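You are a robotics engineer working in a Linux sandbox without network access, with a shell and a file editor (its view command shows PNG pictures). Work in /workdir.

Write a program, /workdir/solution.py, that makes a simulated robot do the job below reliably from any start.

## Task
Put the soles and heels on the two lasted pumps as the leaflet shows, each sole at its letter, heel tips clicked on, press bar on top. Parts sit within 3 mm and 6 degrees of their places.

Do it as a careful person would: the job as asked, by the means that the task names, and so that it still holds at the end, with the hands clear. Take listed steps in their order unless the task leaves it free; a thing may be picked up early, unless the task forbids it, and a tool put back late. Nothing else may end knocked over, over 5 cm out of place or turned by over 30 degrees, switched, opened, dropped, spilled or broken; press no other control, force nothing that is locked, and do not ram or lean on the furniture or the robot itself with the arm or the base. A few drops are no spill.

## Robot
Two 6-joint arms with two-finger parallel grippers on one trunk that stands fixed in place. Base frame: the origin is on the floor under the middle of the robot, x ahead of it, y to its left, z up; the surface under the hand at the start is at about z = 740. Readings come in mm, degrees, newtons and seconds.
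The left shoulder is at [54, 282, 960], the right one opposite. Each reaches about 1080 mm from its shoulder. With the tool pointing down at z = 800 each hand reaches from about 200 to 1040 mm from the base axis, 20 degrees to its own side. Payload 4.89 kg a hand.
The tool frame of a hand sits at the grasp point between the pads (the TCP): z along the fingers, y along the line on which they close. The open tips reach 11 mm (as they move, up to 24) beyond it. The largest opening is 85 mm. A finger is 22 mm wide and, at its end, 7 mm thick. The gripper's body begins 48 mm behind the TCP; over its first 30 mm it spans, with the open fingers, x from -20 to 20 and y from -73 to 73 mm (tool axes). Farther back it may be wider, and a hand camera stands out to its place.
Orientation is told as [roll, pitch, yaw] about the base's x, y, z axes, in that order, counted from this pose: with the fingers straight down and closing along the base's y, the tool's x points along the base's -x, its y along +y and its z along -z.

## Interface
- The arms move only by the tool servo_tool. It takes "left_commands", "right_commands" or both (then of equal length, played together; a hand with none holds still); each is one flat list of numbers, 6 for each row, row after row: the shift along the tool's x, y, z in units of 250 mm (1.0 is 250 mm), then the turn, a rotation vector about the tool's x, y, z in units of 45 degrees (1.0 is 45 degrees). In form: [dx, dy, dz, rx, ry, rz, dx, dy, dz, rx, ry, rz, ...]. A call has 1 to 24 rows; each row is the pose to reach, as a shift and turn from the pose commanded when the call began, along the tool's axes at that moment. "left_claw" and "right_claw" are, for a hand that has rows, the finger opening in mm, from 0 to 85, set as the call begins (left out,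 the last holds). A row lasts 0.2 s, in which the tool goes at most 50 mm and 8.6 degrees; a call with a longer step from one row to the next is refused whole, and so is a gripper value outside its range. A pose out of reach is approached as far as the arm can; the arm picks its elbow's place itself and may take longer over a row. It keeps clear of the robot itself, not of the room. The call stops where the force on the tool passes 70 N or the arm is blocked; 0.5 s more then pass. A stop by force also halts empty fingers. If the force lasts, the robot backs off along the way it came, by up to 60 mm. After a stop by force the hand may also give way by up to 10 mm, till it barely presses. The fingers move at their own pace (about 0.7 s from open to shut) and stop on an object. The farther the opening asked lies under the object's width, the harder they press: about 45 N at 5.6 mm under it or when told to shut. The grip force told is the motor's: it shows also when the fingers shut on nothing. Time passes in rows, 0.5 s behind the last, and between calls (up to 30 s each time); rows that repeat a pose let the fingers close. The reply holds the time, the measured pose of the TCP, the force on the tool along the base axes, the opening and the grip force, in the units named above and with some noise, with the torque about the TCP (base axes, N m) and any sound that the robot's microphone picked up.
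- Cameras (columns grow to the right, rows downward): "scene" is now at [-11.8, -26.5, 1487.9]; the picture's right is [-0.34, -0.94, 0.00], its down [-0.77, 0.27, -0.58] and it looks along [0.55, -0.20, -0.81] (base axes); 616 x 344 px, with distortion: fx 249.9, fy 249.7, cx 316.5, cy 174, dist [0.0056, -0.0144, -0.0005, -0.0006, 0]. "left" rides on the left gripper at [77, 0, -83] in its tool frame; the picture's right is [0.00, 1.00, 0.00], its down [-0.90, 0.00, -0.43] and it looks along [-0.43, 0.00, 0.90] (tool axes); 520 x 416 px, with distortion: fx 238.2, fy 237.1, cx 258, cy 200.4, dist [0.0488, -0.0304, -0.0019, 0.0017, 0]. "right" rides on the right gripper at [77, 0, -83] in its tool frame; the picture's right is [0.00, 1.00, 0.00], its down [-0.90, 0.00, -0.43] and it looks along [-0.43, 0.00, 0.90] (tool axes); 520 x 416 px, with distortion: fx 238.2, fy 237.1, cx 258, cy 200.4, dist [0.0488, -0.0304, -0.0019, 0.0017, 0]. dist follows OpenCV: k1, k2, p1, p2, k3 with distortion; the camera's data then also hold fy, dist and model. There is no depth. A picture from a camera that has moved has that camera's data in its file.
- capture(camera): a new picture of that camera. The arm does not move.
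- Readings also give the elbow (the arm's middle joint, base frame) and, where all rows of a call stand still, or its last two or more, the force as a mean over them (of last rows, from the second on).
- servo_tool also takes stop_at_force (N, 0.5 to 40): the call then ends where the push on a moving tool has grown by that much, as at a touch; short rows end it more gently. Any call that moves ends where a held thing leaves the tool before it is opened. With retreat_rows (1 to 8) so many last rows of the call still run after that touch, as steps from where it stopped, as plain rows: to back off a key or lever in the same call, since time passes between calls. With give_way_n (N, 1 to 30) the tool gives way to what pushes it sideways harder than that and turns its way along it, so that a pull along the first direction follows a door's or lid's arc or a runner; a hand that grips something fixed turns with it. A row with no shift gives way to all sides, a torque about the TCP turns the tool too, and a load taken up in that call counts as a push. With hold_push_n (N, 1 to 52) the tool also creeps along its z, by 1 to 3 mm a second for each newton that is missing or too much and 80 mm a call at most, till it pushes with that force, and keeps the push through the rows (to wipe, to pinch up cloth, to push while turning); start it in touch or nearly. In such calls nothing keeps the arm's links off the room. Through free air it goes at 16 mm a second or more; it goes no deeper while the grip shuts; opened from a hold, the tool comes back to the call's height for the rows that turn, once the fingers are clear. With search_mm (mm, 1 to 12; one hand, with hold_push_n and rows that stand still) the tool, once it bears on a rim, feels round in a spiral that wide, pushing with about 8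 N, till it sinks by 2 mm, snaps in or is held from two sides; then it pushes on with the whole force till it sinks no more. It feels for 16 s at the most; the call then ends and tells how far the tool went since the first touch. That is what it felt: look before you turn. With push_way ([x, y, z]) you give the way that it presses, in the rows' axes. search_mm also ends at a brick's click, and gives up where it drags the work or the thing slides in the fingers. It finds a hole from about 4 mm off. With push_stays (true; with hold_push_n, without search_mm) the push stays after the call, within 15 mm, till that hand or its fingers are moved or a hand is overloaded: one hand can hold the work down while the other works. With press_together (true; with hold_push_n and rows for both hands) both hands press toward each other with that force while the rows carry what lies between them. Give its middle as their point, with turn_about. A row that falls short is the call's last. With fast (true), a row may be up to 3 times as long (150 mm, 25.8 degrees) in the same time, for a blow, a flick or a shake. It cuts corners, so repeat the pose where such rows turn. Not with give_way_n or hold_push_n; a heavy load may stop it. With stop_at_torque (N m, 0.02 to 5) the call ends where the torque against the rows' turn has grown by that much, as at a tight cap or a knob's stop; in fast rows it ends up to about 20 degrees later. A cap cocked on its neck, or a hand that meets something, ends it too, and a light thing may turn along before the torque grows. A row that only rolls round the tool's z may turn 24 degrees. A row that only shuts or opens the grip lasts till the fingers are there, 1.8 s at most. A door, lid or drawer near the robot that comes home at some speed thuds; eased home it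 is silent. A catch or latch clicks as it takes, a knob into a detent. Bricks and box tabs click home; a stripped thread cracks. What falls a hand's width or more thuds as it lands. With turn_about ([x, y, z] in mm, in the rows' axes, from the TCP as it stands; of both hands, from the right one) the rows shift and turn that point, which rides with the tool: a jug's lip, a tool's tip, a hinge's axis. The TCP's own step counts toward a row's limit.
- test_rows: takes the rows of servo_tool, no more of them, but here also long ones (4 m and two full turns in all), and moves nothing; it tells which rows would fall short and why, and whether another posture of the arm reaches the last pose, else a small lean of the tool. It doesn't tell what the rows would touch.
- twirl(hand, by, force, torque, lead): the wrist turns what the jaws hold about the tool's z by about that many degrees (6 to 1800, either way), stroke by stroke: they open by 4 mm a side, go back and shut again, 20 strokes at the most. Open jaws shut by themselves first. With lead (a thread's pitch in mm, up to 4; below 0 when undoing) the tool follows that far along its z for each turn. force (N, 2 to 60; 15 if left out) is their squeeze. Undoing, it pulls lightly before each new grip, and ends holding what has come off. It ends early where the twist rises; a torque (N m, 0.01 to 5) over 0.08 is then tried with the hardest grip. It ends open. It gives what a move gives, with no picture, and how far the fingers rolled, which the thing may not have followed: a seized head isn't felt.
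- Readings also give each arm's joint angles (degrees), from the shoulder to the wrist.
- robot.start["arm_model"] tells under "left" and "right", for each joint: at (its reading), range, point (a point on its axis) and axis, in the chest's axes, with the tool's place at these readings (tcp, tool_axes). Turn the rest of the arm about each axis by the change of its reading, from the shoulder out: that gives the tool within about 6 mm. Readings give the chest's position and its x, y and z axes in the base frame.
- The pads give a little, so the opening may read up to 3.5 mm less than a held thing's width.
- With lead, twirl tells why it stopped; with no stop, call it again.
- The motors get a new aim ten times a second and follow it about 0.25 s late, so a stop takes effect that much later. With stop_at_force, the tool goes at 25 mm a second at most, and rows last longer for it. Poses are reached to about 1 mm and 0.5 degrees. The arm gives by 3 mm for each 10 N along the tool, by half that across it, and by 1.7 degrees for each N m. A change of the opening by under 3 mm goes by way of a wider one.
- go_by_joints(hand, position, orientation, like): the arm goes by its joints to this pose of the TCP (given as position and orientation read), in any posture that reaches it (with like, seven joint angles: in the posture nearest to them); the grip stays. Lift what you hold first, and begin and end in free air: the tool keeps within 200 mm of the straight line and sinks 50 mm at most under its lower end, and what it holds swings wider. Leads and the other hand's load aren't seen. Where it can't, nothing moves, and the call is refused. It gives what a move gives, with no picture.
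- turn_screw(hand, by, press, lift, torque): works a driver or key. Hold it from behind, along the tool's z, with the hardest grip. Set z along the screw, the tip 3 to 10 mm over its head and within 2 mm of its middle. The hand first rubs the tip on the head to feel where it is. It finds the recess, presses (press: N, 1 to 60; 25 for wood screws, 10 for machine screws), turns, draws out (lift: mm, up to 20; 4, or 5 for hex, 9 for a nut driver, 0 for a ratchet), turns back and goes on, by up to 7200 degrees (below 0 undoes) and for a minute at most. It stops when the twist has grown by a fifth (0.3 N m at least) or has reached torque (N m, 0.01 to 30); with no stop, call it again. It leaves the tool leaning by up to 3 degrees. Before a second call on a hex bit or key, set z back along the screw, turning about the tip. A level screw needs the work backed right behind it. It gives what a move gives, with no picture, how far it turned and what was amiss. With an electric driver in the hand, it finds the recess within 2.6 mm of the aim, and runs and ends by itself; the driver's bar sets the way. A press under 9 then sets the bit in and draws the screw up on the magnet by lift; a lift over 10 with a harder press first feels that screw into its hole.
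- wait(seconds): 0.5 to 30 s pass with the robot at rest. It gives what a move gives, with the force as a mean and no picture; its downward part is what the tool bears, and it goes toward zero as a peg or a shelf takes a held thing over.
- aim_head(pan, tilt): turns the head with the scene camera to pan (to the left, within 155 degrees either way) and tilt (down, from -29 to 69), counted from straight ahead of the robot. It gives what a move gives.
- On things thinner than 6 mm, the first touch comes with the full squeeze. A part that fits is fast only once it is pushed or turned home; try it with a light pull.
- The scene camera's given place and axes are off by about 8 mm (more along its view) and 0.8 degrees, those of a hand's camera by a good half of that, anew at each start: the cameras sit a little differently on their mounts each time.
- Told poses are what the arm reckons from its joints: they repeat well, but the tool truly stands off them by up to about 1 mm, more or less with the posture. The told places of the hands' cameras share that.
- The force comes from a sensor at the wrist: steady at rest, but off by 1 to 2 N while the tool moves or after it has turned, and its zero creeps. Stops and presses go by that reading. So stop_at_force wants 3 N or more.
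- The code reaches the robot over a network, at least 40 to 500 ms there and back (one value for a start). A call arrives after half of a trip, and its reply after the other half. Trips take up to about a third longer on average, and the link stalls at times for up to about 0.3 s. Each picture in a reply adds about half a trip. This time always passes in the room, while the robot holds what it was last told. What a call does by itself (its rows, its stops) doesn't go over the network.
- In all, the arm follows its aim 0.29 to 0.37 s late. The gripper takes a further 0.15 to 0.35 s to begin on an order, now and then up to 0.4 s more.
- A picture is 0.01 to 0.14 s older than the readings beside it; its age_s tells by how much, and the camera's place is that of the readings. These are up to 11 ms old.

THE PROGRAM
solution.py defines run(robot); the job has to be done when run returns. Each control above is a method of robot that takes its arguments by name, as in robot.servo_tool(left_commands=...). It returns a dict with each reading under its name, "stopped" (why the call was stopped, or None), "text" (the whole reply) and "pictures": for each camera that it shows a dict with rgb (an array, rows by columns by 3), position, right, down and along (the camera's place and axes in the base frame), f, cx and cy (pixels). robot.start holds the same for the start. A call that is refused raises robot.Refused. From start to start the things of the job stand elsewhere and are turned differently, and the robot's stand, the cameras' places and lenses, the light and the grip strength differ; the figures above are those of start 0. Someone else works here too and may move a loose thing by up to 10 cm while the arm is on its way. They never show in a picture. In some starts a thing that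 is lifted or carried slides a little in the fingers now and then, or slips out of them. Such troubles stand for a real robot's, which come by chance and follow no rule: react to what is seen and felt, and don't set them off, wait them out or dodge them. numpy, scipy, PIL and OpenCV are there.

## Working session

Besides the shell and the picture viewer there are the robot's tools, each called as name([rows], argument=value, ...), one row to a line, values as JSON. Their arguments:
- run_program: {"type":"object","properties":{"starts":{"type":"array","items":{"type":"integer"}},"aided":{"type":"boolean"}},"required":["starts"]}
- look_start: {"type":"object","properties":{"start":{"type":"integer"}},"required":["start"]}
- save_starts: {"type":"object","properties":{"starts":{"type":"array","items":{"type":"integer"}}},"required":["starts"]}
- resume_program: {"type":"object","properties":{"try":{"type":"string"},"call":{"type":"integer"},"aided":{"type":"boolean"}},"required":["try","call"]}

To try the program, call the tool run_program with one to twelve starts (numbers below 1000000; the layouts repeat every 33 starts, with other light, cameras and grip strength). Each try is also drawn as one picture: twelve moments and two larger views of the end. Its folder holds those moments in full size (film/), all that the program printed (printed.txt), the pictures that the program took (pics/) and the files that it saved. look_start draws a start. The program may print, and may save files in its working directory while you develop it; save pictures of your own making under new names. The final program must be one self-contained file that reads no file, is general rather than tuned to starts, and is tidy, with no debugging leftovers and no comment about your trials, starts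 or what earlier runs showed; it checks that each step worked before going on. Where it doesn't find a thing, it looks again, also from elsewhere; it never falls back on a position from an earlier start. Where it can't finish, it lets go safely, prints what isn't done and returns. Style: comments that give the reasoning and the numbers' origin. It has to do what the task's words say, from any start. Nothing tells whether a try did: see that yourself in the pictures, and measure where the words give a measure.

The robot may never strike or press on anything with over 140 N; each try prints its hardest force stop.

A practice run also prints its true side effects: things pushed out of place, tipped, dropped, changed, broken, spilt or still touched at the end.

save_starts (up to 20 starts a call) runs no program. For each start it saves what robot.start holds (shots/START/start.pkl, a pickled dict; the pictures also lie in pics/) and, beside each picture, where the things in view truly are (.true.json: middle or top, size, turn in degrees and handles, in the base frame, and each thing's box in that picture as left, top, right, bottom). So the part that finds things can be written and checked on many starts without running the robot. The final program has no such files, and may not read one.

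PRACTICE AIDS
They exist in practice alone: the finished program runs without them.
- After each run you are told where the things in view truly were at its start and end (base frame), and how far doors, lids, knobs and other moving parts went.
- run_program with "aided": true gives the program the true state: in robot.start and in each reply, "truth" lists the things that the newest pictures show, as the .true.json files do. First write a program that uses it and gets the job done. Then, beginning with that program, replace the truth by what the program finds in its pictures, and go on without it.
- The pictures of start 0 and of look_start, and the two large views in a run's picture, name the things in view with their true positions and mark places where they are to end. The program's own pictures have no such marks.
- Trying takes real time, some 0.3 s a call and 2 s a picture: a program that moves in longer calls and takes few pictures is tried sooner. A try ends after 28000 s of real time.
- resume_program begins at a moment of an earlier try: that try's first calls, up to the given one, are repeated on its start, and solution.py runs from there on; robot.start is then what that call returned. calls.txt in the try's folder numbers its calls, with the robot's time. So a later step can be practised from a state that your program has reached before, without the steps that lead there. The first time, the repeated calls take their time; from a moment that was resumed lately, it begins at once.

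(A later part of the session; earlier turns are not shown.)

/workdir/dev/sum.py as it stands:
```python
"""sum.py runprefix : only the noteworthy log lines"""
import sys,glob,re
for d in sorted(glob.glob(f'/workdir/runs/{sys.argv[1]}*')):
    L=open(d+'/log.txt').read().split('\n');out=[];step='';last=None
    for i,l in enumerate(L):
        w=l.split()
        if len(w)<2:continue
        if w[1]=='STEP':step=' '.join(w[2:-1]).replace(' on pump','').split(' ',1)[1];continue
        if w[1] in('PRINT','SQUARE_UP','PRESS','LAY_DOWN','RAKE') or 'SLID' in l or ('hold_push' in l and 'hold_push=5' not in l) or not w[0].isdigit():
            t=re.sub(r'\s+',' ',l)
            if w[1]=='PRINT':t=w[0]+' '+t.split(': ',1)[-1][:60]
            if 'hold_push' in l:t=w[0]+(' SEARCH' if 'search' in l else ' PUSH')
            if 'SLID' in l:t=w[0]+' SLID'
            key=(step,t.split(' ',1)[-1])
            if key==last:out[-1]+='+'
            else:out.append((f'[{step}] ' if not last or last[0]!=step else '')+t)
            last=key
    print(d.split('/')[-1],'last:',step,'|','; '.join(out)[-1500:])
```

run_program(starts=[170,181,194,182,177,185,186,197,168,172,173,167])

```text
start 170: the program ran to its end; ended at 1295 s after 606 calls; force stops 0; side effects: none; picture: runs/023_start170/film.png
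truly, at the start (base frame, mm): steel shank middle [510.0, -49.0, 753.0], turned -117.0 degrees; cork filler middle [786.0, -27.0, 755.0], turned -88.0 degrees; left outsole middle [737.0, -105.0, 774.0], turned -88.0 degrees; grip pad middle [864.0, -25.0, 756.0], turned -88.0 degrees; heel block middle [414.0, 57.0, 748.0], turned -169.0 degrees; heel trim middle [692.0, 49.0, 756.0], turned -88.0 degrees; heel lift middle [674.0, -19.0, 752.0], turned -21.0 degrees; steel shank middle [527.0, -712.0, 752.0], turned 78.0 degrees; cork filler middle [757.0, -606.0, 755.0], turned -77.0 degrees; right outsole middle [690.0, -543.0, 774.0], turned -77.0 degrees; grip pad middle [833.0, -588.0, 756.0], turned -77.0 degrees; heel block middle [768.0, -710.0, 754.0], turned 62.0 degrees; heel trim middle [685.0, -703.0, 756.0], turned -77.0 degrees; heel lift middle [467.0, -615.0, 746.0], turned 73.0 degrees; press bar middle [393.0, -353.0, 758.0], turned -45.0 degrees; heel tip middle [860.0, 53.0, 758.0], turned -88.0 degrees
truly, at the end (base frame, mm): left outsole middle [681.0, -256.0, 855.0], turned -90.0 degrees; grip pad middle [749.0, -256.0, 876.0], turned -89.0 degrees; heel block middle [586.0, -264.0, 846.0], turned -90.0 degrees; heel trim middle [586.0, -264.0, 856.0], turned -89.0 degrees; heel lift middle [587.0, -264.0, 864.0], turned -90.0 degrees; right outsole middle [682.0, -380.0, 855.0], turned -88.0 degrees; grip pad middle [750.0, -378.0, 876.0], turned -88.0 degrees; heel block middle [586.0, -375.0, 846.0], turned -90.0 degrees; heel trim middle [587.0, -375.0, 856.0], turned -91.0 degrees; heel lift middle [587.0, -376.0, 864.0], turned -90.0 degrees; press bar middle [751.0, -319.0, 897.0], turned 90.0 degrees; heel tip middle [587.0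, -264.0, 874.0], turned -91.0 degrees; heel tip middle [587.0, -376.0, 874.0], turned -89.0 degrees
All parts are on.

start 181: the program ran to its end; ended at 1104 s after 614 calls; force stops 0; side effects: none; picture: runs/023_start181/film.png
truly, at the start (base frame, mm): steel shank middle [699.0, 26.0, 758.0], turned -105.0 degrees; cork filler middle [744.0, -26.0, 755.0], turned -103.0 degrees; left outsole middle [741.0, -168.0, 755.0], turned -71.0 degrees; grip pad middle [820.0, -44.0, 756.0], turned -103.0 degrees; heel block middle [460.0, 74.0, 748.0], turned -126.0 degrees; heel trim middle [672.0, 71.0, 756.0], turned -103.0 degrees; heel lift middle [434.0, -64.0, 746.0], turned -14.0 degrees; steel shank middle [514.0, -624.0, 753.0], turned -118.0 degrees; cork filler middle [760.0, -625.0, 755.0], turned -98.0 degrees; right outsole middle [720.0, -541.0, 774.0], turned -98.0 degrees; grip pad middle [838.0, -635.0, 756.0], turned -98.0 degrees; heel block middle [354.0, -725.0, 748.0], turned 163.0 degrees; heel trim middle [658.0, -689.0, 756.0], turned -98.0 degrees; heel lift middle [760.0, -731.0, 752.0], turned 176.0 degrees; press bar middle [413.0, -328.0, 758.0], turned 74.0 degrees; heel tip middle [836.0, 33.0, 758.0], turned -103.0 degrees
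truly, at the end (base frame, mm): left outsole middle [682.0, -257.0, 855.0], turned -90.0 degrees; grip pad middle [751.0, -257.0, 876.0], turned -90.0 degrees; heel block middle [586.0, -264.0, 846.0], turned -90.0 degrees; heel trim middle [587.0, -264.0, 856.0], turned -90.0 degrees; heel lift middle [587.0, -264.0, 864.0], turned -90.0 degrees; right outsole middle [682.0, -382.0, 855.0], turned -90.0 degrees; grip pad middle [750.0, -382.0, 876.0], turned -90.0 degrees; heel block middle [587.0, -376.0, 846.0], turned -90.0 degrees; heel trim middle [587.0, -376.0, 856.0], turned -90.0 degrees; heel lift middle [587.0, -376.0, 864.0], turned -89.0 degrees; press bar middle [751.0, -319.0, 897.0], turned 90.0 degrees; heel tip middle [587.0, -264.0, 874.0], turned -91.0 degrees; heel tip middle [587.0, -376.0, 874.0], turned -90.0 degrees
All parts are on.

start 194: the program ran to its end; ended at 1259 s after 670 calls; force stops 0; side effects: none; picture: runs/023_start194/film.png
truly, at the start (base frame, mm): steel shank middle [407.0, -58.0, 752.0], turned 146.0 degrees; cork filler middle [735.0, 108.0, 755.0], turned -94.0 degrees; left outsole middle [678.0, 35.0, 774.0], turned -94.0 degrees; grip pad middle [813.0, 102.0, 756.0], turned -94.0 degrees; heel block middle [598.0, 292.0, 748.0], turned -167.0 degrees; heel trim middle [648.0, 192.0, 756.0], turned -94.0 degrees; heel lift middle [422.0, 77.0, 746.0], turned -8.0 degrees; steel shank middle [391.0, -264.0, 752.0], turned 133.0 degrees; cork filler middle [721.0, -444.0, 755.0], turned -90.0 degrees; right outsole middle [575.0, -385.0, 755.0], turned -97.0 degrees; grip pad middle [799.0, -444.0, 756.0], turned -90.0 degrees; heel block middle [727.0, -621.0, 748.0], turned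 83.0 degrees; heel trim middle [628.0, -521.0, 756.0], turned -90.0 degrees; heel lift middle [601.0, -606.0, 746.0], turned -90.0 degrees; press bar middle [481.0, -170.0, 758.0], turned -90.0 degrees; heel tip middle [816.0, 180.0, 758.0], turned -94.0 degrees
truly, at the end (base frame, mm): left outsole middle [682.0, -107.0, 855.0], turned -90.0 degrees; grip pad middle [749.0, -109.0, 876.0], turned -90.0 degrees; heel block middle [586.0, -113.0, 846.0], turned -90.0 degrees; heel trim middle [587.0, -114.0, 856.0], turned -90.0 degrees; heel lift middle [587.0, -114.0, 864.0], turned -90.0 degrees; right outsole middle [682.0, -233.0, 855.0], turned -90.0 degrees; grip pad middle [750.0, -233.0, 876.0], turned -91.0 degrees; heel block middle [586.0, -226.0, 846.0], turned -90.0 degrees; heel trim middle [587.0, -226.0, 856.0], turned -90.0 degrees; heel lift middle [587.0, -226.0, 864.0], turned -90.0 degrees; press bar middle [751.0, -170.0, 897.0], turned -90.0 degrees; heel tip middle [587.0, -114.0, 874.0], turned -88.0 degrees; heel tip middle [587.0, -226.0, 874.0], turned -90.0 degrees; black polish tin middle [513.0, 435.0, 751.0], turned -90.0 degrees
All parts are on.

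start 182: the program ran to its end; ended at 1186 s after 628 calls; force stops 0; side effects: none; picture: runs/023_start182/film.png
truly, at the start (base frame, mm): steel shank middle [424.0, 43.0, 752.0], turned -176.0 degrees; cork filler middle [777.0, 113.0, 755.0], turned -89.0 degrees; left outsole middle [728.0, 35.0, 774.0], turned -89.0 degrees; grip pad middle [855.0, 115.0, 756.0], turned -89.0 degrees; heel block middle [307.0, 86.0, 748.0], turned -16.0 degrees; heel trim middle [683.0, 189.0, 756.0], turned -89.0 degrees; heel lift middle [480.0, 192.0, 746.0], turned 78.0 degrees; steel shank middle [627.0, -591.0, 758.0], turned 147.0 degrees; cork filler middle [653.0, -543.0, 758.0], turned -90.0 degrees; right outsole middle [606.0, -460.0, 774.0], turned -93.0 degrees; grip pad middle [731.0, -543.0, 756.0], turned -93.0 degrees; heel block middle [430.0, -626.0, 753.0], turned 15.0 degrees; heel trim middle [558.0, -613.0, 756.0], turned -93.0 degrees; heel lift middle [773.0, -448.0, 751.0], turned 84.0 degrees; press bar middle [385.0, -170.0, 758.0], turned 65.0 degrees; heel tip middle [851.0, 193.0, 758.0], turned -89.0 degrees
truly, at the end (base frame, mm): left outsole middle [682.0, -157.0, 855.0], turned -90.0 degrees; grip pad middle [751.0, -157.0, 876.0], turned -89.0 degrees; heel block middle [586.0, -164.0, 846.0], turned -90.0 degrees; heel trim middle [587.0, -164.0, 856.0], turned -90.0 degrees; heel lift middle [587.0, -164.0, 864.0], turned -90.0 degrees; right outsole middle [682.0, -283.0, 855.0], turned -90.0 degrees; grip pad middle [751.0, -283.0, 876.0], turned -90.0 degrees; heel block middle [587.0, -276.0, 846.0], turned -91.0 degrees; heel trim middle [587.0, -276.0, 856.0], turned -91.0 degrees; heel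 lift middle [587.0, -276.0, 864.0], turned -90.0 degrees; press bar middle [751.0, -220.0, 897.0], turned 90.0 degrees; heel tip middle [587.0, -164.0, 874.0], turned -90.0 degrees; heel tip middle [587.0, -276.0, 874.0], turned -90.0 degrees; black polish tin middle [513.0, 385.0, 751.0], turned -90.0 degrees; parts board middle [604.0, -533.0, 765.0], turned -93.0 degrees
All parts are on.

start 177: the program ran to its end; ended at 1093 s after 632 calls; force stops 0; side effects: none; picture: runs/023_start177/film.png
truly, at the start (base frame, mm): steel shank middle [630.0, 116.0, 758.0], turned 44.0 degrees; cork filler middle [746.0, 55.0, 755.0], turned -92.0 degrees; left outsole middle [693.0, -20.0, 774.0], turned -92.0 degrees; grip pad middle [824.0, 53.0, 756.0], turned -92.0 degrees; heel block middle [388.0, -52.0, 748.0], turned 30.0 degrees; heel trim middle [657.0, 136.0, 756.0], turned -92.0 degrees; heel lift middle [331.0, 114.0, 746.0], turned -7.0 degrees; steel shank middle [741.0, -666.0, 747.0], turned -127.0 degrees; cork filler middle [693.0, -509.0, 755.0], turned -90.0 degrees; right outsole middle [628.0, -366.0, 756.0], turned -87.0 degrees; grip pad middle [771.0, -509.0, 756.0], turned -90.0 degrees; heel block middle [587.0, -511.0, 754.0], turned 9.0 degrees; heel trim middle [601.0, -587.0, 756.0], turned -90.0 degrees; heel lift middle [938.0, -556.0, 746.0], turned -121.0 degrees; press bar middle [408.0, -291.0, 758.0], turned 86.0 degrees; heel tip middle [824.0, 131.0, 758.0], turned -92.0 degrees
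truly, at the end (base frame, mm): left outsole middle [682.0, -158.0, 855.0], turned -90.0 degrees; grip pad middle [750.0, -158.0, 876.0], turned -90.0 degrees; heel block middle [586.0, -164.0, 846.0], turned -90.0 degrees; heel trim middle [587.0, -164.0, 856.0], turned -89.0 degrees; heel lift middle [586.0, -164.0, 864.0], turned -90.0 degrees; right outsole middle [682.0, -282.0, 855.0], turned -90.0 degrees; grip pad middle [750.0, -280.0, 876.0], turned -90.0 degrees; heel block middle [586.0, -276.0, 846.0], turned -90.0 degrees; heel trim middle [586.0, -276.0, 856.0], turned -90.0 degrees; heel lift middle [587.0, -276.0, 864.0], turned -90.0 degrees; press bar middle [750.0, -219.0, 897.0], turned 90.0 degrees; heel tip middle [587.0, -164.0, 874.0], turned -88.0 degrees; heel tip middle [587.0, -276.0, 874.0], turned -90.0 degrees; black polish tin middle [513.0, 385.0, 751.0], turned -90.0 degrees
All parts are on.

start 185: the program ran to its end; ended at 1548 s after 772 calls; force stops 0; side effects: none; picture: runs/023_start185/film.png
truly, at the start (base frame, mm): steel shank middle [484.0, 25.0, 752.0], turned -95.0 degrees; cork filler middle [694.0, -132.0, 755.0], turned -90.0 degrees; left outsole middle [602.0, -166.0, 767.0], turned -86.0 degrees; grip pad middle [772.0, -132.0, 756.0], turned -90.0 degrees; heel block middle [390.0, -235.0, 748.0], turned -55.0 degrees; heel trim middle [602.0, -54.0, 756.0], turned -90.0 degrees; heel lift middle [486.0, -30.0, 752.0], turned -174.0 degrees; steel shank middle [663.0, -702.0, 772.0], turned -90.0 degrees; cork filler middle [788.0, -701.0, 755.0], turned -90.0 degrees; right outsole middle [593.0, -610.0, 750.0], turned -93.0 degrees; grip pad middle [866.0, -700.0,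 756.0], turned -90.0 degrees; heel block middle [602.0, -835.0, 752.0], turned 86.0 degrees; heel trim middle [696.0, -779.0, 756.0], turned -90.0 degrees; heel lift middle [801.0, -854.0, 746.0], turned -176.0 degrees; press bar middle [368.0, -418.0, 758.0], turned 138.0 degrees; heel tip middle [770.0, -54.0, 758.0], turned -90.0 degrees
truly, at the end (base frame, mm): steel shank middle [637.0, -363.0, 850.0], turned -90.0 degrees; left outsole middle [682.0, -358.0, 855.0], turned -90.0 degrees; grip pad middle [751.0, -358.0, 876.0], turned -90.0 degrees; heel block middle [586.0, -364.0, 846.0], turned -90.0 degrees; heel trim middle [587.0, -364.0, 856.0], turned -90.0 degrees; heel lift middle [587.0, -364.0, 864.0], turned -90.0 degrees; right outsole middle [682.0, -483.0, 855.0], turned -90.0 degrees; grip pad middle [751.0, -482.0, 876.0], turned -90.0 degrees; heel block middle [587.0, -476.0, 846.0], turned -91.0 degrees; heel trim middle [587.0, -476.0, 856.0], turned -90.0 degrees; heel lift middle [587.0, -475.0, 864.0], turned -91.0 degrees; press bar middle [750.0, -420.0, 897.0], turned -90.0 degrees; heel tip middle [587.0, -364.0, 874.0], turned -90.0 degrees; heel tip middle [587.0, -476.0, 874.0], turned -90.0 degrees
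All parts are on.

start 186: the program ran to its end; ended at 1356 s after 726 calls; force stops 0; side effects: none; picture: runs/023_start186/film.png
truly, at the start (base frame, mm): steel shank middle [551.0, -279.0, 762.0], turned 158.0 degrees; cork filler middle [693.0, 69.0, 755.0], turned -90.0 degrees; left outsole middle [642.0, -8.0, 774.0], turned -90.0 degrees; grip pad middle [771.0, 69.0, 756.0], turned -90.0 degrees; heel block middle [368.0, 3.0, 748.0], turned -11.0 degrees; heel trim middle [601.0, 147.0, 756.0], turned -90.0 degrees; heel lift middle [622.0, 228.0, 746.0], turned -145.0 degrees; steel shank middle [490.0, -679.0, 752.0], turned 96.0 degrees; cork filler middle [788.0, -513.0, 755.0], turned -88.0 degrees; right outsole middle [395.0, -176.0, 748.0], turned -11.0 degrees; grip pad middle [866.0, -510.0, 756.0], turned -88.0 degrees; heel block middle [455.0, -470.0, 748.0], turned -89.0 degrees; heel trim middle [699.0, -594.0, 756.0], turned -88.0 degrees; heel lift middle [633.0, -479.0, 752.0], turned 122.0 degrees; press bar middle [481.0, -220.0, 758.0], turned -90.0 degrees; heel tip middle [769.0, 147.0, 758.0], turned -90.0 degrees
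truly, at the end (base frame, mm): left outsole middle [682.0, -157.0, 855.0], turned -90.0 degrees; grip pad middle [751.0, -158.0, 876.0], turned -89.0 degrees; heel block middle [586.0, -164.0, 846.0], turned -90.0 degrees; heel trim middle [587.0, -164.0, 856.0], turned -90.0 degrees; heel lift middle [587.0, -164.0, 864.0], turned -90.0 degrees; right outsole middle [682.0, -283.0, 855.0], turned -90.0 degrees; grip pad middle [750.0, -283.0, 876.0], turned -91.0 degrees; heel block middle [586.0, -276.0, 846.0], turned -90.0 degrees; heel trim middle [586.0, -276.0, 856.0], turned 91.0 degrees; heel lift middle [586.0, -276.0, 864.0], turned -91.0 degrees; press bar middle [751.0, -221.0, 897.0], turned -90.0 degrees; heel tip middle [587.0, -164.0, 874.0], turned -89.0 degrees; heel tip middle [587.0, -276.0, 874.0], turned -89.0 degrees; black polish tin middle [513.0, 385.0, 751.0], turned -90.0 degrees
All parts are on.

start 197: the program ran to its end; ended at 1472 s after 684 calls; force stops 0; side effects: none; picture: runs/023_start197/film.png
truly, at the start (base frame, mm): steel shank middle [763.0, -74.0, 747.0], turned -90.0 degrees; cork filler middle [686.0, 69.0, 755.0], turned -89.0 degrees; left outsole middle [565.0, -117.0, 757.0], turned -31.0 degrees; grip pad middle [764.0, 70.0, 756.0], turned -89.0 degrees; heel block middle [402.0, 46.0, 748.0], turned 133.0 degrees; heel trim middle [592.0, 144.0, 756.0], turned -89.0 degrees; heel lift middle [908.0, 212.0, 746.0], turned 66.0 degrees; steel shank middle [720.0, -582.0, 758.0], turned -9.0 degrees; cork filler middle [717.0, -536.0, 751.0], turned 103.0 degrees; right outsole middle [664.0, -423.0, 774.0], turned -90.0 degrees; grip pad middle [794.0, -499.0, 756.0],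 turned -90.0 degrees; heel block middle [497.0, -413.0, 753.0], turned -179.0 degrees; heel trim middle [624.0, -578.0, 756.0], turned -90.0 degrees; heel lift middle [876.0, -637.0, 746.0], turned 166.0 degrees; press bar middle [377.0, -278.0, 758.0], turned -77.0 degrees; heel tip middle [760.0, 148.0, 758.0], turned -89.0 degrees
truly, at the end (base frame, mm): left outsole middle [682.0, -158.0, 855.0], turned -90.0 degrees; grip pad middle [751.0, -158.0, 876.0], turned -90.0 degrees; heel block middle [586.0, -165.0, 846.0], turned -90.0 degrees; heel trim middle [587.0, -164.0, 856.0], turned -90.0 degrees; heel lift middle [587.0, -164.0, 864.0], turned -90.0 degrees; right outsole middle [682.0, -283.0, 855.0], turned -90.0 degrees; grip pad middle [750.0, -284.0, 876.0], turned -90.0 degrees; heel block middle [586.0, -276.0, 846.0], turned -90.0 degrees; heel trim middle [587.0, -276.0, 856.0], turned -90.0 degrees; heel lift middle [586.0, -276.0, 864.0], turned -90.0 degrees; press bar middle [751.0, -220.0, 897.0], turned 90.0 degrees; heel tip middle [587.0, -164.0, 874.0], turned -89.0 degrees; heel tip middle [587.0, -276.0, 874.0], turned -89.0 degrees; black polish tin middle [513.0, 385.0, 751.0], turned -90.0 degrees
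All parts are on.

start 168: the program ran to its end; ended at 1070 s after 594 calls; force stops 0; side effects: none; picture: runs/023_start168/film.png
truly, at the start (base frame, mm): steel shank middle [434.0, -73.0, 752.0], turned 80.0 degrees; cork filler middle [697.0, 59.0, 755.0], turned -88.0 degrees; left outsole middle [648.0, -19.0, 774.0], turned -88.0 degrees; grip pad middle [775.0, 61.0, 756.0], turned -88.0 degrees; heel block middle [353.0, 154.0, 748.0], turned -148.0 degrees; heel trim middle [602.0, 135.0, 756.0], turned -88.0 degrees; heel lift middle [766.0, 227.0, 746.0], turned -134.0 degrees; steel shank middle [670.0, -556.0, 761.0], turned 92.0 degrees; cork filler middle [702.0, -498.0, 755.0], turned -89.0 degrees; right outsole middle [650.0, -422.0, 774.0], turned -89.0 degrees; grip pad middle [780.0, -497.0, 756.0], turned -89.0 degrees; heel block middle [481.0, -587.0, 752.0], turned -15.0 degrees; heel trim middle [611.0, -577.0, 756.0], turned -89.0 degrees; heel lift middle [692.0, -662.0, 746.0], turned -22.0 degrees; press bar middle [403.0, -326.0, 758.0], turned -75.0 degrees; heel tip middle [770.0, 139.0, 758.0], turned -88.0 degrees
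truly, at the end (base frame, mm): left outsole middle [682.0, -157.0, 855.0], turned -90.0 degrees; grip pad middle [750.0, -158.0, 876.0], turned -91.0 degrees; heel block middle [586.0, -164.0, 846.0], turned -90.0 degrees; heel trim middle [586.0, -164.0, 856.0], turned -90.0 degrees; heel lift middle [586.0, -164.0, 864.0], turned -90.0 degrees; right outsole middle [682.0, -282.0, 855.0], turned -90.0 degrees; grip pad middle [751.0, -282.0, 876.0], turned -90.0 degrees; heel block middle [587.0, -276.0, 846.0], turned -90.0 degrees; heel trim middle [587.0, -276.0, 856.0], turned -90.0 degrees; heel lift middle [587.0, -276.0, 864.0], turned -90.0 degrees; press bar middle [750.0, -220.0, 897.0], turned -90.0 degrees; heel tip middle [587.0, -164.0, 874.0], turned -88.0 degrees; heel tip middle [587.0, -276.0, 874.0], turned -90.0 degrees; black polish tin middle [513.0, 385.0, 751.0], turned -90.0 degrees
All parts are on.

start 172: the program ran to its end; ended at 1357 s after 703 calls; force stops 0; side effects: none; picture: runs/023_start172/film.png
truly, at the start (base frame, mm): steel shank middle [430.0, -35.0, 752.0], turned -141.0 degrees; cork filler middle [693.0, 19.0, 755.0], turned -90.0 degrees; left outsole middle [591.0, 17.0, 755.0], turned 26.0 degrees; grip pad middle [771.0, 19.0, 756.0], turned -90.0 degrees; heel block middle [458.0, 79.0, 752.0], turned 162.0 degrees; heel trim middle [601.0, 97.0, 756.0], turned -90.0 degrees; heel lift middle [898.0, -18.0, 746.0], turned -57.0 degrees; steel shank middle [404.0, -379.0, 752.0], turned 38.0 degrees; cork filler middle [688.0, -557.0, 755.0], turned -92.0 degrees; right outsole middle [598.0, -470.0, 774.0], turned -91.0 degrees; grip pad middle [766.0, -560.0, 756.0], turned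 -92.0 degrees; heel block middle [406.0, -598.0, 748.0], turned 16.0 degrees; heel trim middle [592.0, -631.0, 756.0], turned -92.0 degrees; heel lift middle [908.0, -566.0, 746.0], turned -162.0 degrees; press bar middle [481.0, -270.0, 758.0], turned -90.0 degrees; heel tip middle [769.0, 97.0, 758.0], turned -90.0 degrees
truly, at the end (base frame, mm): left outsole middle [682.0, -207.0, 855.0], turned -90.0 degrees; grip pad middle [751.0, -207.0, 876.0], turned -89.0 degrees; heel block middle [587.0, -214.0, 846.0], turned -90.0 degrees; heel trim middle [587.0, -214.0, 856.0], turned -89.0 degrees; heel lift middle [586.0, -214.0, 864.0], turned -89.0 degrees; right outsole middle [682.0, -332.0, 855.0], turned -90.0 degrees; grip pad middle [750.0, -332.0, 876.0], turned -90.0 degrees; heel block middle [586.0, -326.0, 846.0], turned -90.0 degrees; heel trim middle [587.0, -326.0, 856.0], turned -90.0 degrees; heel lift middle [587.0, -326.0, 864.0], turned -90.0 degrees; press bar middle [750.0, -269.0, 897.0], turned 90.0 degrees; heel tip middle [587.0, -214.0, 874.0], turned -89.0 degrees; heel tip middle [587.0, -326.0, 874.0], turned -90.0 degrees
All parts are on.

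start 173: the program ran to its end; ended at 1413 s after 657 calls; force stops 0; side effects: none; picture: runs/023_start173/film.png
truly, at the start (base frame, mm): steel shank middle [559.0, 47.0, 756.0], turned -111.0 degrees; cork filler middle [779.0, 8.0, 755.0], turned -93.0 degrees; left outsole middle [724.0, -66.0, 774.0], turned -93.0 degrees; grip pad middle [857.0, 4.0, 756.0], turned -93.0 degrees; heel block middle [794.0, 106.0, 754.0], turned -86.0 degrees; heel trim middle [691.0, 91.0, 756.0], turned -93.0 degrees; heel lift middle [907.0, -66.0, 749.0], turned 5.0 degrees; steel shank middle [446.0, -644.0, 753.0], turned -107.0 degrees; cork filler middle [704.0, -613.0, 755.0], turned -86.0 degrees; right outsole middle [648.0, -540.0, 774.0], turned -86.0 degrees; grip pad middle [782.0, -608.0, 756.0], turned -86.0 degrees; heel block middle [386.0, -520.0, 748.0], turned -82.0 degrees; heel trim middle [617.0, -697.0, 756.0], turned -86.0 degrees; heel lift middle [714.0, -736.0, 751.0], turned 104.0 degrees; press bar middle [365.0, -307.0, 758.0], turned -35.0 degrees; heel tip middle [859.0, 82.0, 758.0], turned -93.0 degrees
truly, at the end (base frame, mm): left outsole middle [682.0, -257.0, 855.0], turned -90.0 degrees; heel block middle [586.0, -264.0, 846.0], turned -90.0 degrees; heel trim middle [587.0, -264.0, 856.0], turned -90.0 degrees; heel lift middle [587.0, -264.0, 864.0], turned -90.0 degrees; right outsole middle [682.0, -382.0, 855.0], turned -90.0 degrees; grip pad middle [751.0, -382.0, 876.0], turned -91.0 degrees; heel block middle [587.0, -376.0, 846.0], turned -90.0 degrees; heel trim middle [586.0, -376.0, 856.0], turned -90.0 degrees; heel lift middle [587.0, -376.0, 864.0], turned -91.0 degrees; press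 bar middle [750.0, -320.0, 897.0], turned 90.0 degrees; heel tip middle [587.0, -264.0, 874.0], turned -90.0 degrees; heel tip middle [587.0, -376.0, 874.0], turned -90.0 degrees
All parts are on.

start 167: the program ran to its end; ended at 1206 s after 648 calls; force stops 0; side effects: none; picture: runs/023_start167/film.png
truly, at the start (base frame, mm): steel shank middle [587.0, -268.0, 752.0], turned -85.0 degrees; cork filler middle [798.0, -80.0, 755.0], turned -89.0 degrees; left outsole middle [589.0, -100.0, 750.0], turned -94.0 degrees; grip pad middle [876.0, -78.0, 756.0], turned -89.0 degrees; heel block middle [778.0, 21.0, 754.0], turned -14.0 degrees; heel trim middle [704.0, -4.0, 756.0], turned -89.0 degrees; heel lift middle [479.0, 25.0, 746.0], turned 45.0 degrees; steel shank middle [509.0, -453.0, 752.0], turned -3.0 degrees; cork filler middle [672.0, -701.0, 755.0], turned -89.0 degrees; right outsole middle [523.0, -691.0, 771.0], turned -98.0 degrees; grip pad middle [750.0, -699.0, 756.0], turned -89.0 degrees; heel block middle [443.0, -800.0, 752.0], turned 75.0 degrees; heel trim middle [580.0, -780.0, 756.0], turned -89.0 degrees; heel lift middle [852.0, -693.0, 746.0], turned 154.0 degrees; press bar middle [426.0, -385.0, 758.0], turned 101.0 degrees; heel tip middle [872.0, 0.0, 758.0], turned -89.0 degrees
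truly, at the end (base frame, mm): steel shank middle [637.0, -364.0, 850.0], turned -90.0 degrees; left outsole middle [682.0, -358.0, 855.0], turned -90.0 degrees; grip pad middle [750.0, -358.0, 876.0], turned -90.0 degrees; heel block middle [586.0, -363.0, 846.0], turned -90.0 degrees; heel trim middle [587.0, -363.0, 856.0], turned -90.0 degrees; heel lift middle [587.0, -364.0, 864.0], turned -90.0 degrees; steel shank middle [637.0, -475.0, 850.0], turned -90.0 degrees; right outsole middle [682.0, -483.0, 855.0], turned -90.0 degrees; grip pad middle [751.0, -483.0, 876.0], turned -91.0 degrees; heel block middle [586.0, -475.0, 846.0], turned -90.0 degrees; heel trim middle [587.0, -476.0, 856.0], turned -90.0 degrees; heel lift middle [587.0, -476.0, 864.0], turned -90.0 degrees; press bar middle [751.0, -420.0, 897.0], turned 90.0 degrees; heel tip middle [587.0, -364.0, 874.0], turned -90.0 degrees; heel tip middle [587.0, -476.0, 874.0], turned -91.0 degrees
All parts are on.
```

```bash
cd /workdir; cp solution.py dev/good_023.py; python3 dev/sum.py 023 | cut -c1-700; grep -n "trim" runs/023_start186/log.txt | grep -v survey | cut -c1-200
```

```text
023_start167 last: bar | [pad R] 315 SLID; 339 SQUARE_UP; [bar] 645 645 PRINT All parts are on.
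023_start168 last: bar | [tip R] 550 SLID; [bar] 591 591 PRINT All parts are on.
023_start170 last: bar | [filler R] 184 the fingers did not close on the cork filler as they should; [bar] 602 602 PRINT All parts are on.
023_start172 last: bar | [shank R] 107 SLID; [filler L] 147 the fingers did not close on the cork filler as they should; [filler R] 222 SQUARE_UP; [bar] 643 SLID; 646 the press bar is not to be made out in the fingers; 646 LAY_DOWN; 662 the press bar slipped out; 700 700 PRINT All parts are on.
023_start173 last: bar | [pad R] 315 SLID; [block L] 341 the left hand did not get there: it fell short; 357 SLID; 373 PRESS; 378 PUSH; [block R] 391 the heel block slipped out; 414 SLID; 430 PRESS; 435 PUSH; [lift L] 505 LAY_DOWN; [bar] 655 655 PRINT All parts are on.
023_start177 last: bar | [shank R] 103 LAY_DOWN+; [filler L] 180 SLID; [pad R] 351 SLID; [bar] 628 628 PRINT All parts are on.
023_start181 last: bar | [outsole L] 218 LAY_DOWN; 219 the right hand did not get there: stopped in row 5 (right ha; [bar] 610 610 PRINT All parts are on.
023_start182 last: bar | [shank R] 107 SLID; [pad L] 309 SLID; [bar] 625 625 PRINT All parts are on.
023_start185 last: bar | [filler L] 147 SLID; 171 SQUARE_UP; [filler R] 239 the cork filler is not where it was seen; 290 LAY_DOWN; [outsole L] 354 SLID; [outsole R] 381 the right outsole slipped out; [pad L] 433 SLID; [pad R] 473 SLID; [trim L] 571 SLID; [lift L] 626 the heel lift slipped out; [bar] 770 770 PRINT All parts are on.
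023_start186 last: bar | [shank L] 67 SLID; [shank R] 108 the fingers did not close on the steel shank as they should; 120 the steel shank slipped out; 141 LAY_DOWN; [filler L] 200 the fingers did not close on the cork filler as they should+; [trim R] 520 the heel trim slipped out; 542 the right hand did not get there: stopped in row 5 (right ha; [tip R] 681 SEARCH; 688 PUSH; [bar] 723 723 PRINT All parts are on.
023_start194 last: bar | [pad L] 278 SLID; 279 the grip pad has slid too far in the fingers; 279 LAY_DOWN; [pad R] 360 SQUARE_UP; [tip R] 626 SLID; [bar] 667 667 PRINT All parts are on.
023_start197 last: bar | [shank L] 63 LAY_DOWN; [shank R] 120 LAY_DOWN; [pad R] 369 SQUARE_UP; [bar] 680 680 PRINT All parts are on.
248:481 STEP heel trim on pump L 100
249:485  close r heel trim 0.91(603 148 755)h0 t1 
263:509 STEP heel trim on pump R 103
264:513  close r heel trim 0.90(698 -594 755)h2 t0 
271:520 PRINT heel trim on pump R: the heel trim slipped out
273:529 around heel lift 0.93(633 -478 750)h-148 t1 | heel trim 0.92(687 -597 754)h5 t1
274:533  close r heel trim 0.74(686 -596 755)h4 t3 
281:542 PRINT heel trim on pump R: the right hand did not get there: stopped in row 5 (right hand): the held thing left the tool; the commanded pose is now the measured one
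283:551 around heel lift 0.94(632 -478 751)h-148 t0 | heel trim 0.92(664 -559 748)h-53 t1
284:555  close r heel trim 0.91(664 -559 747)h-54 t0 
```

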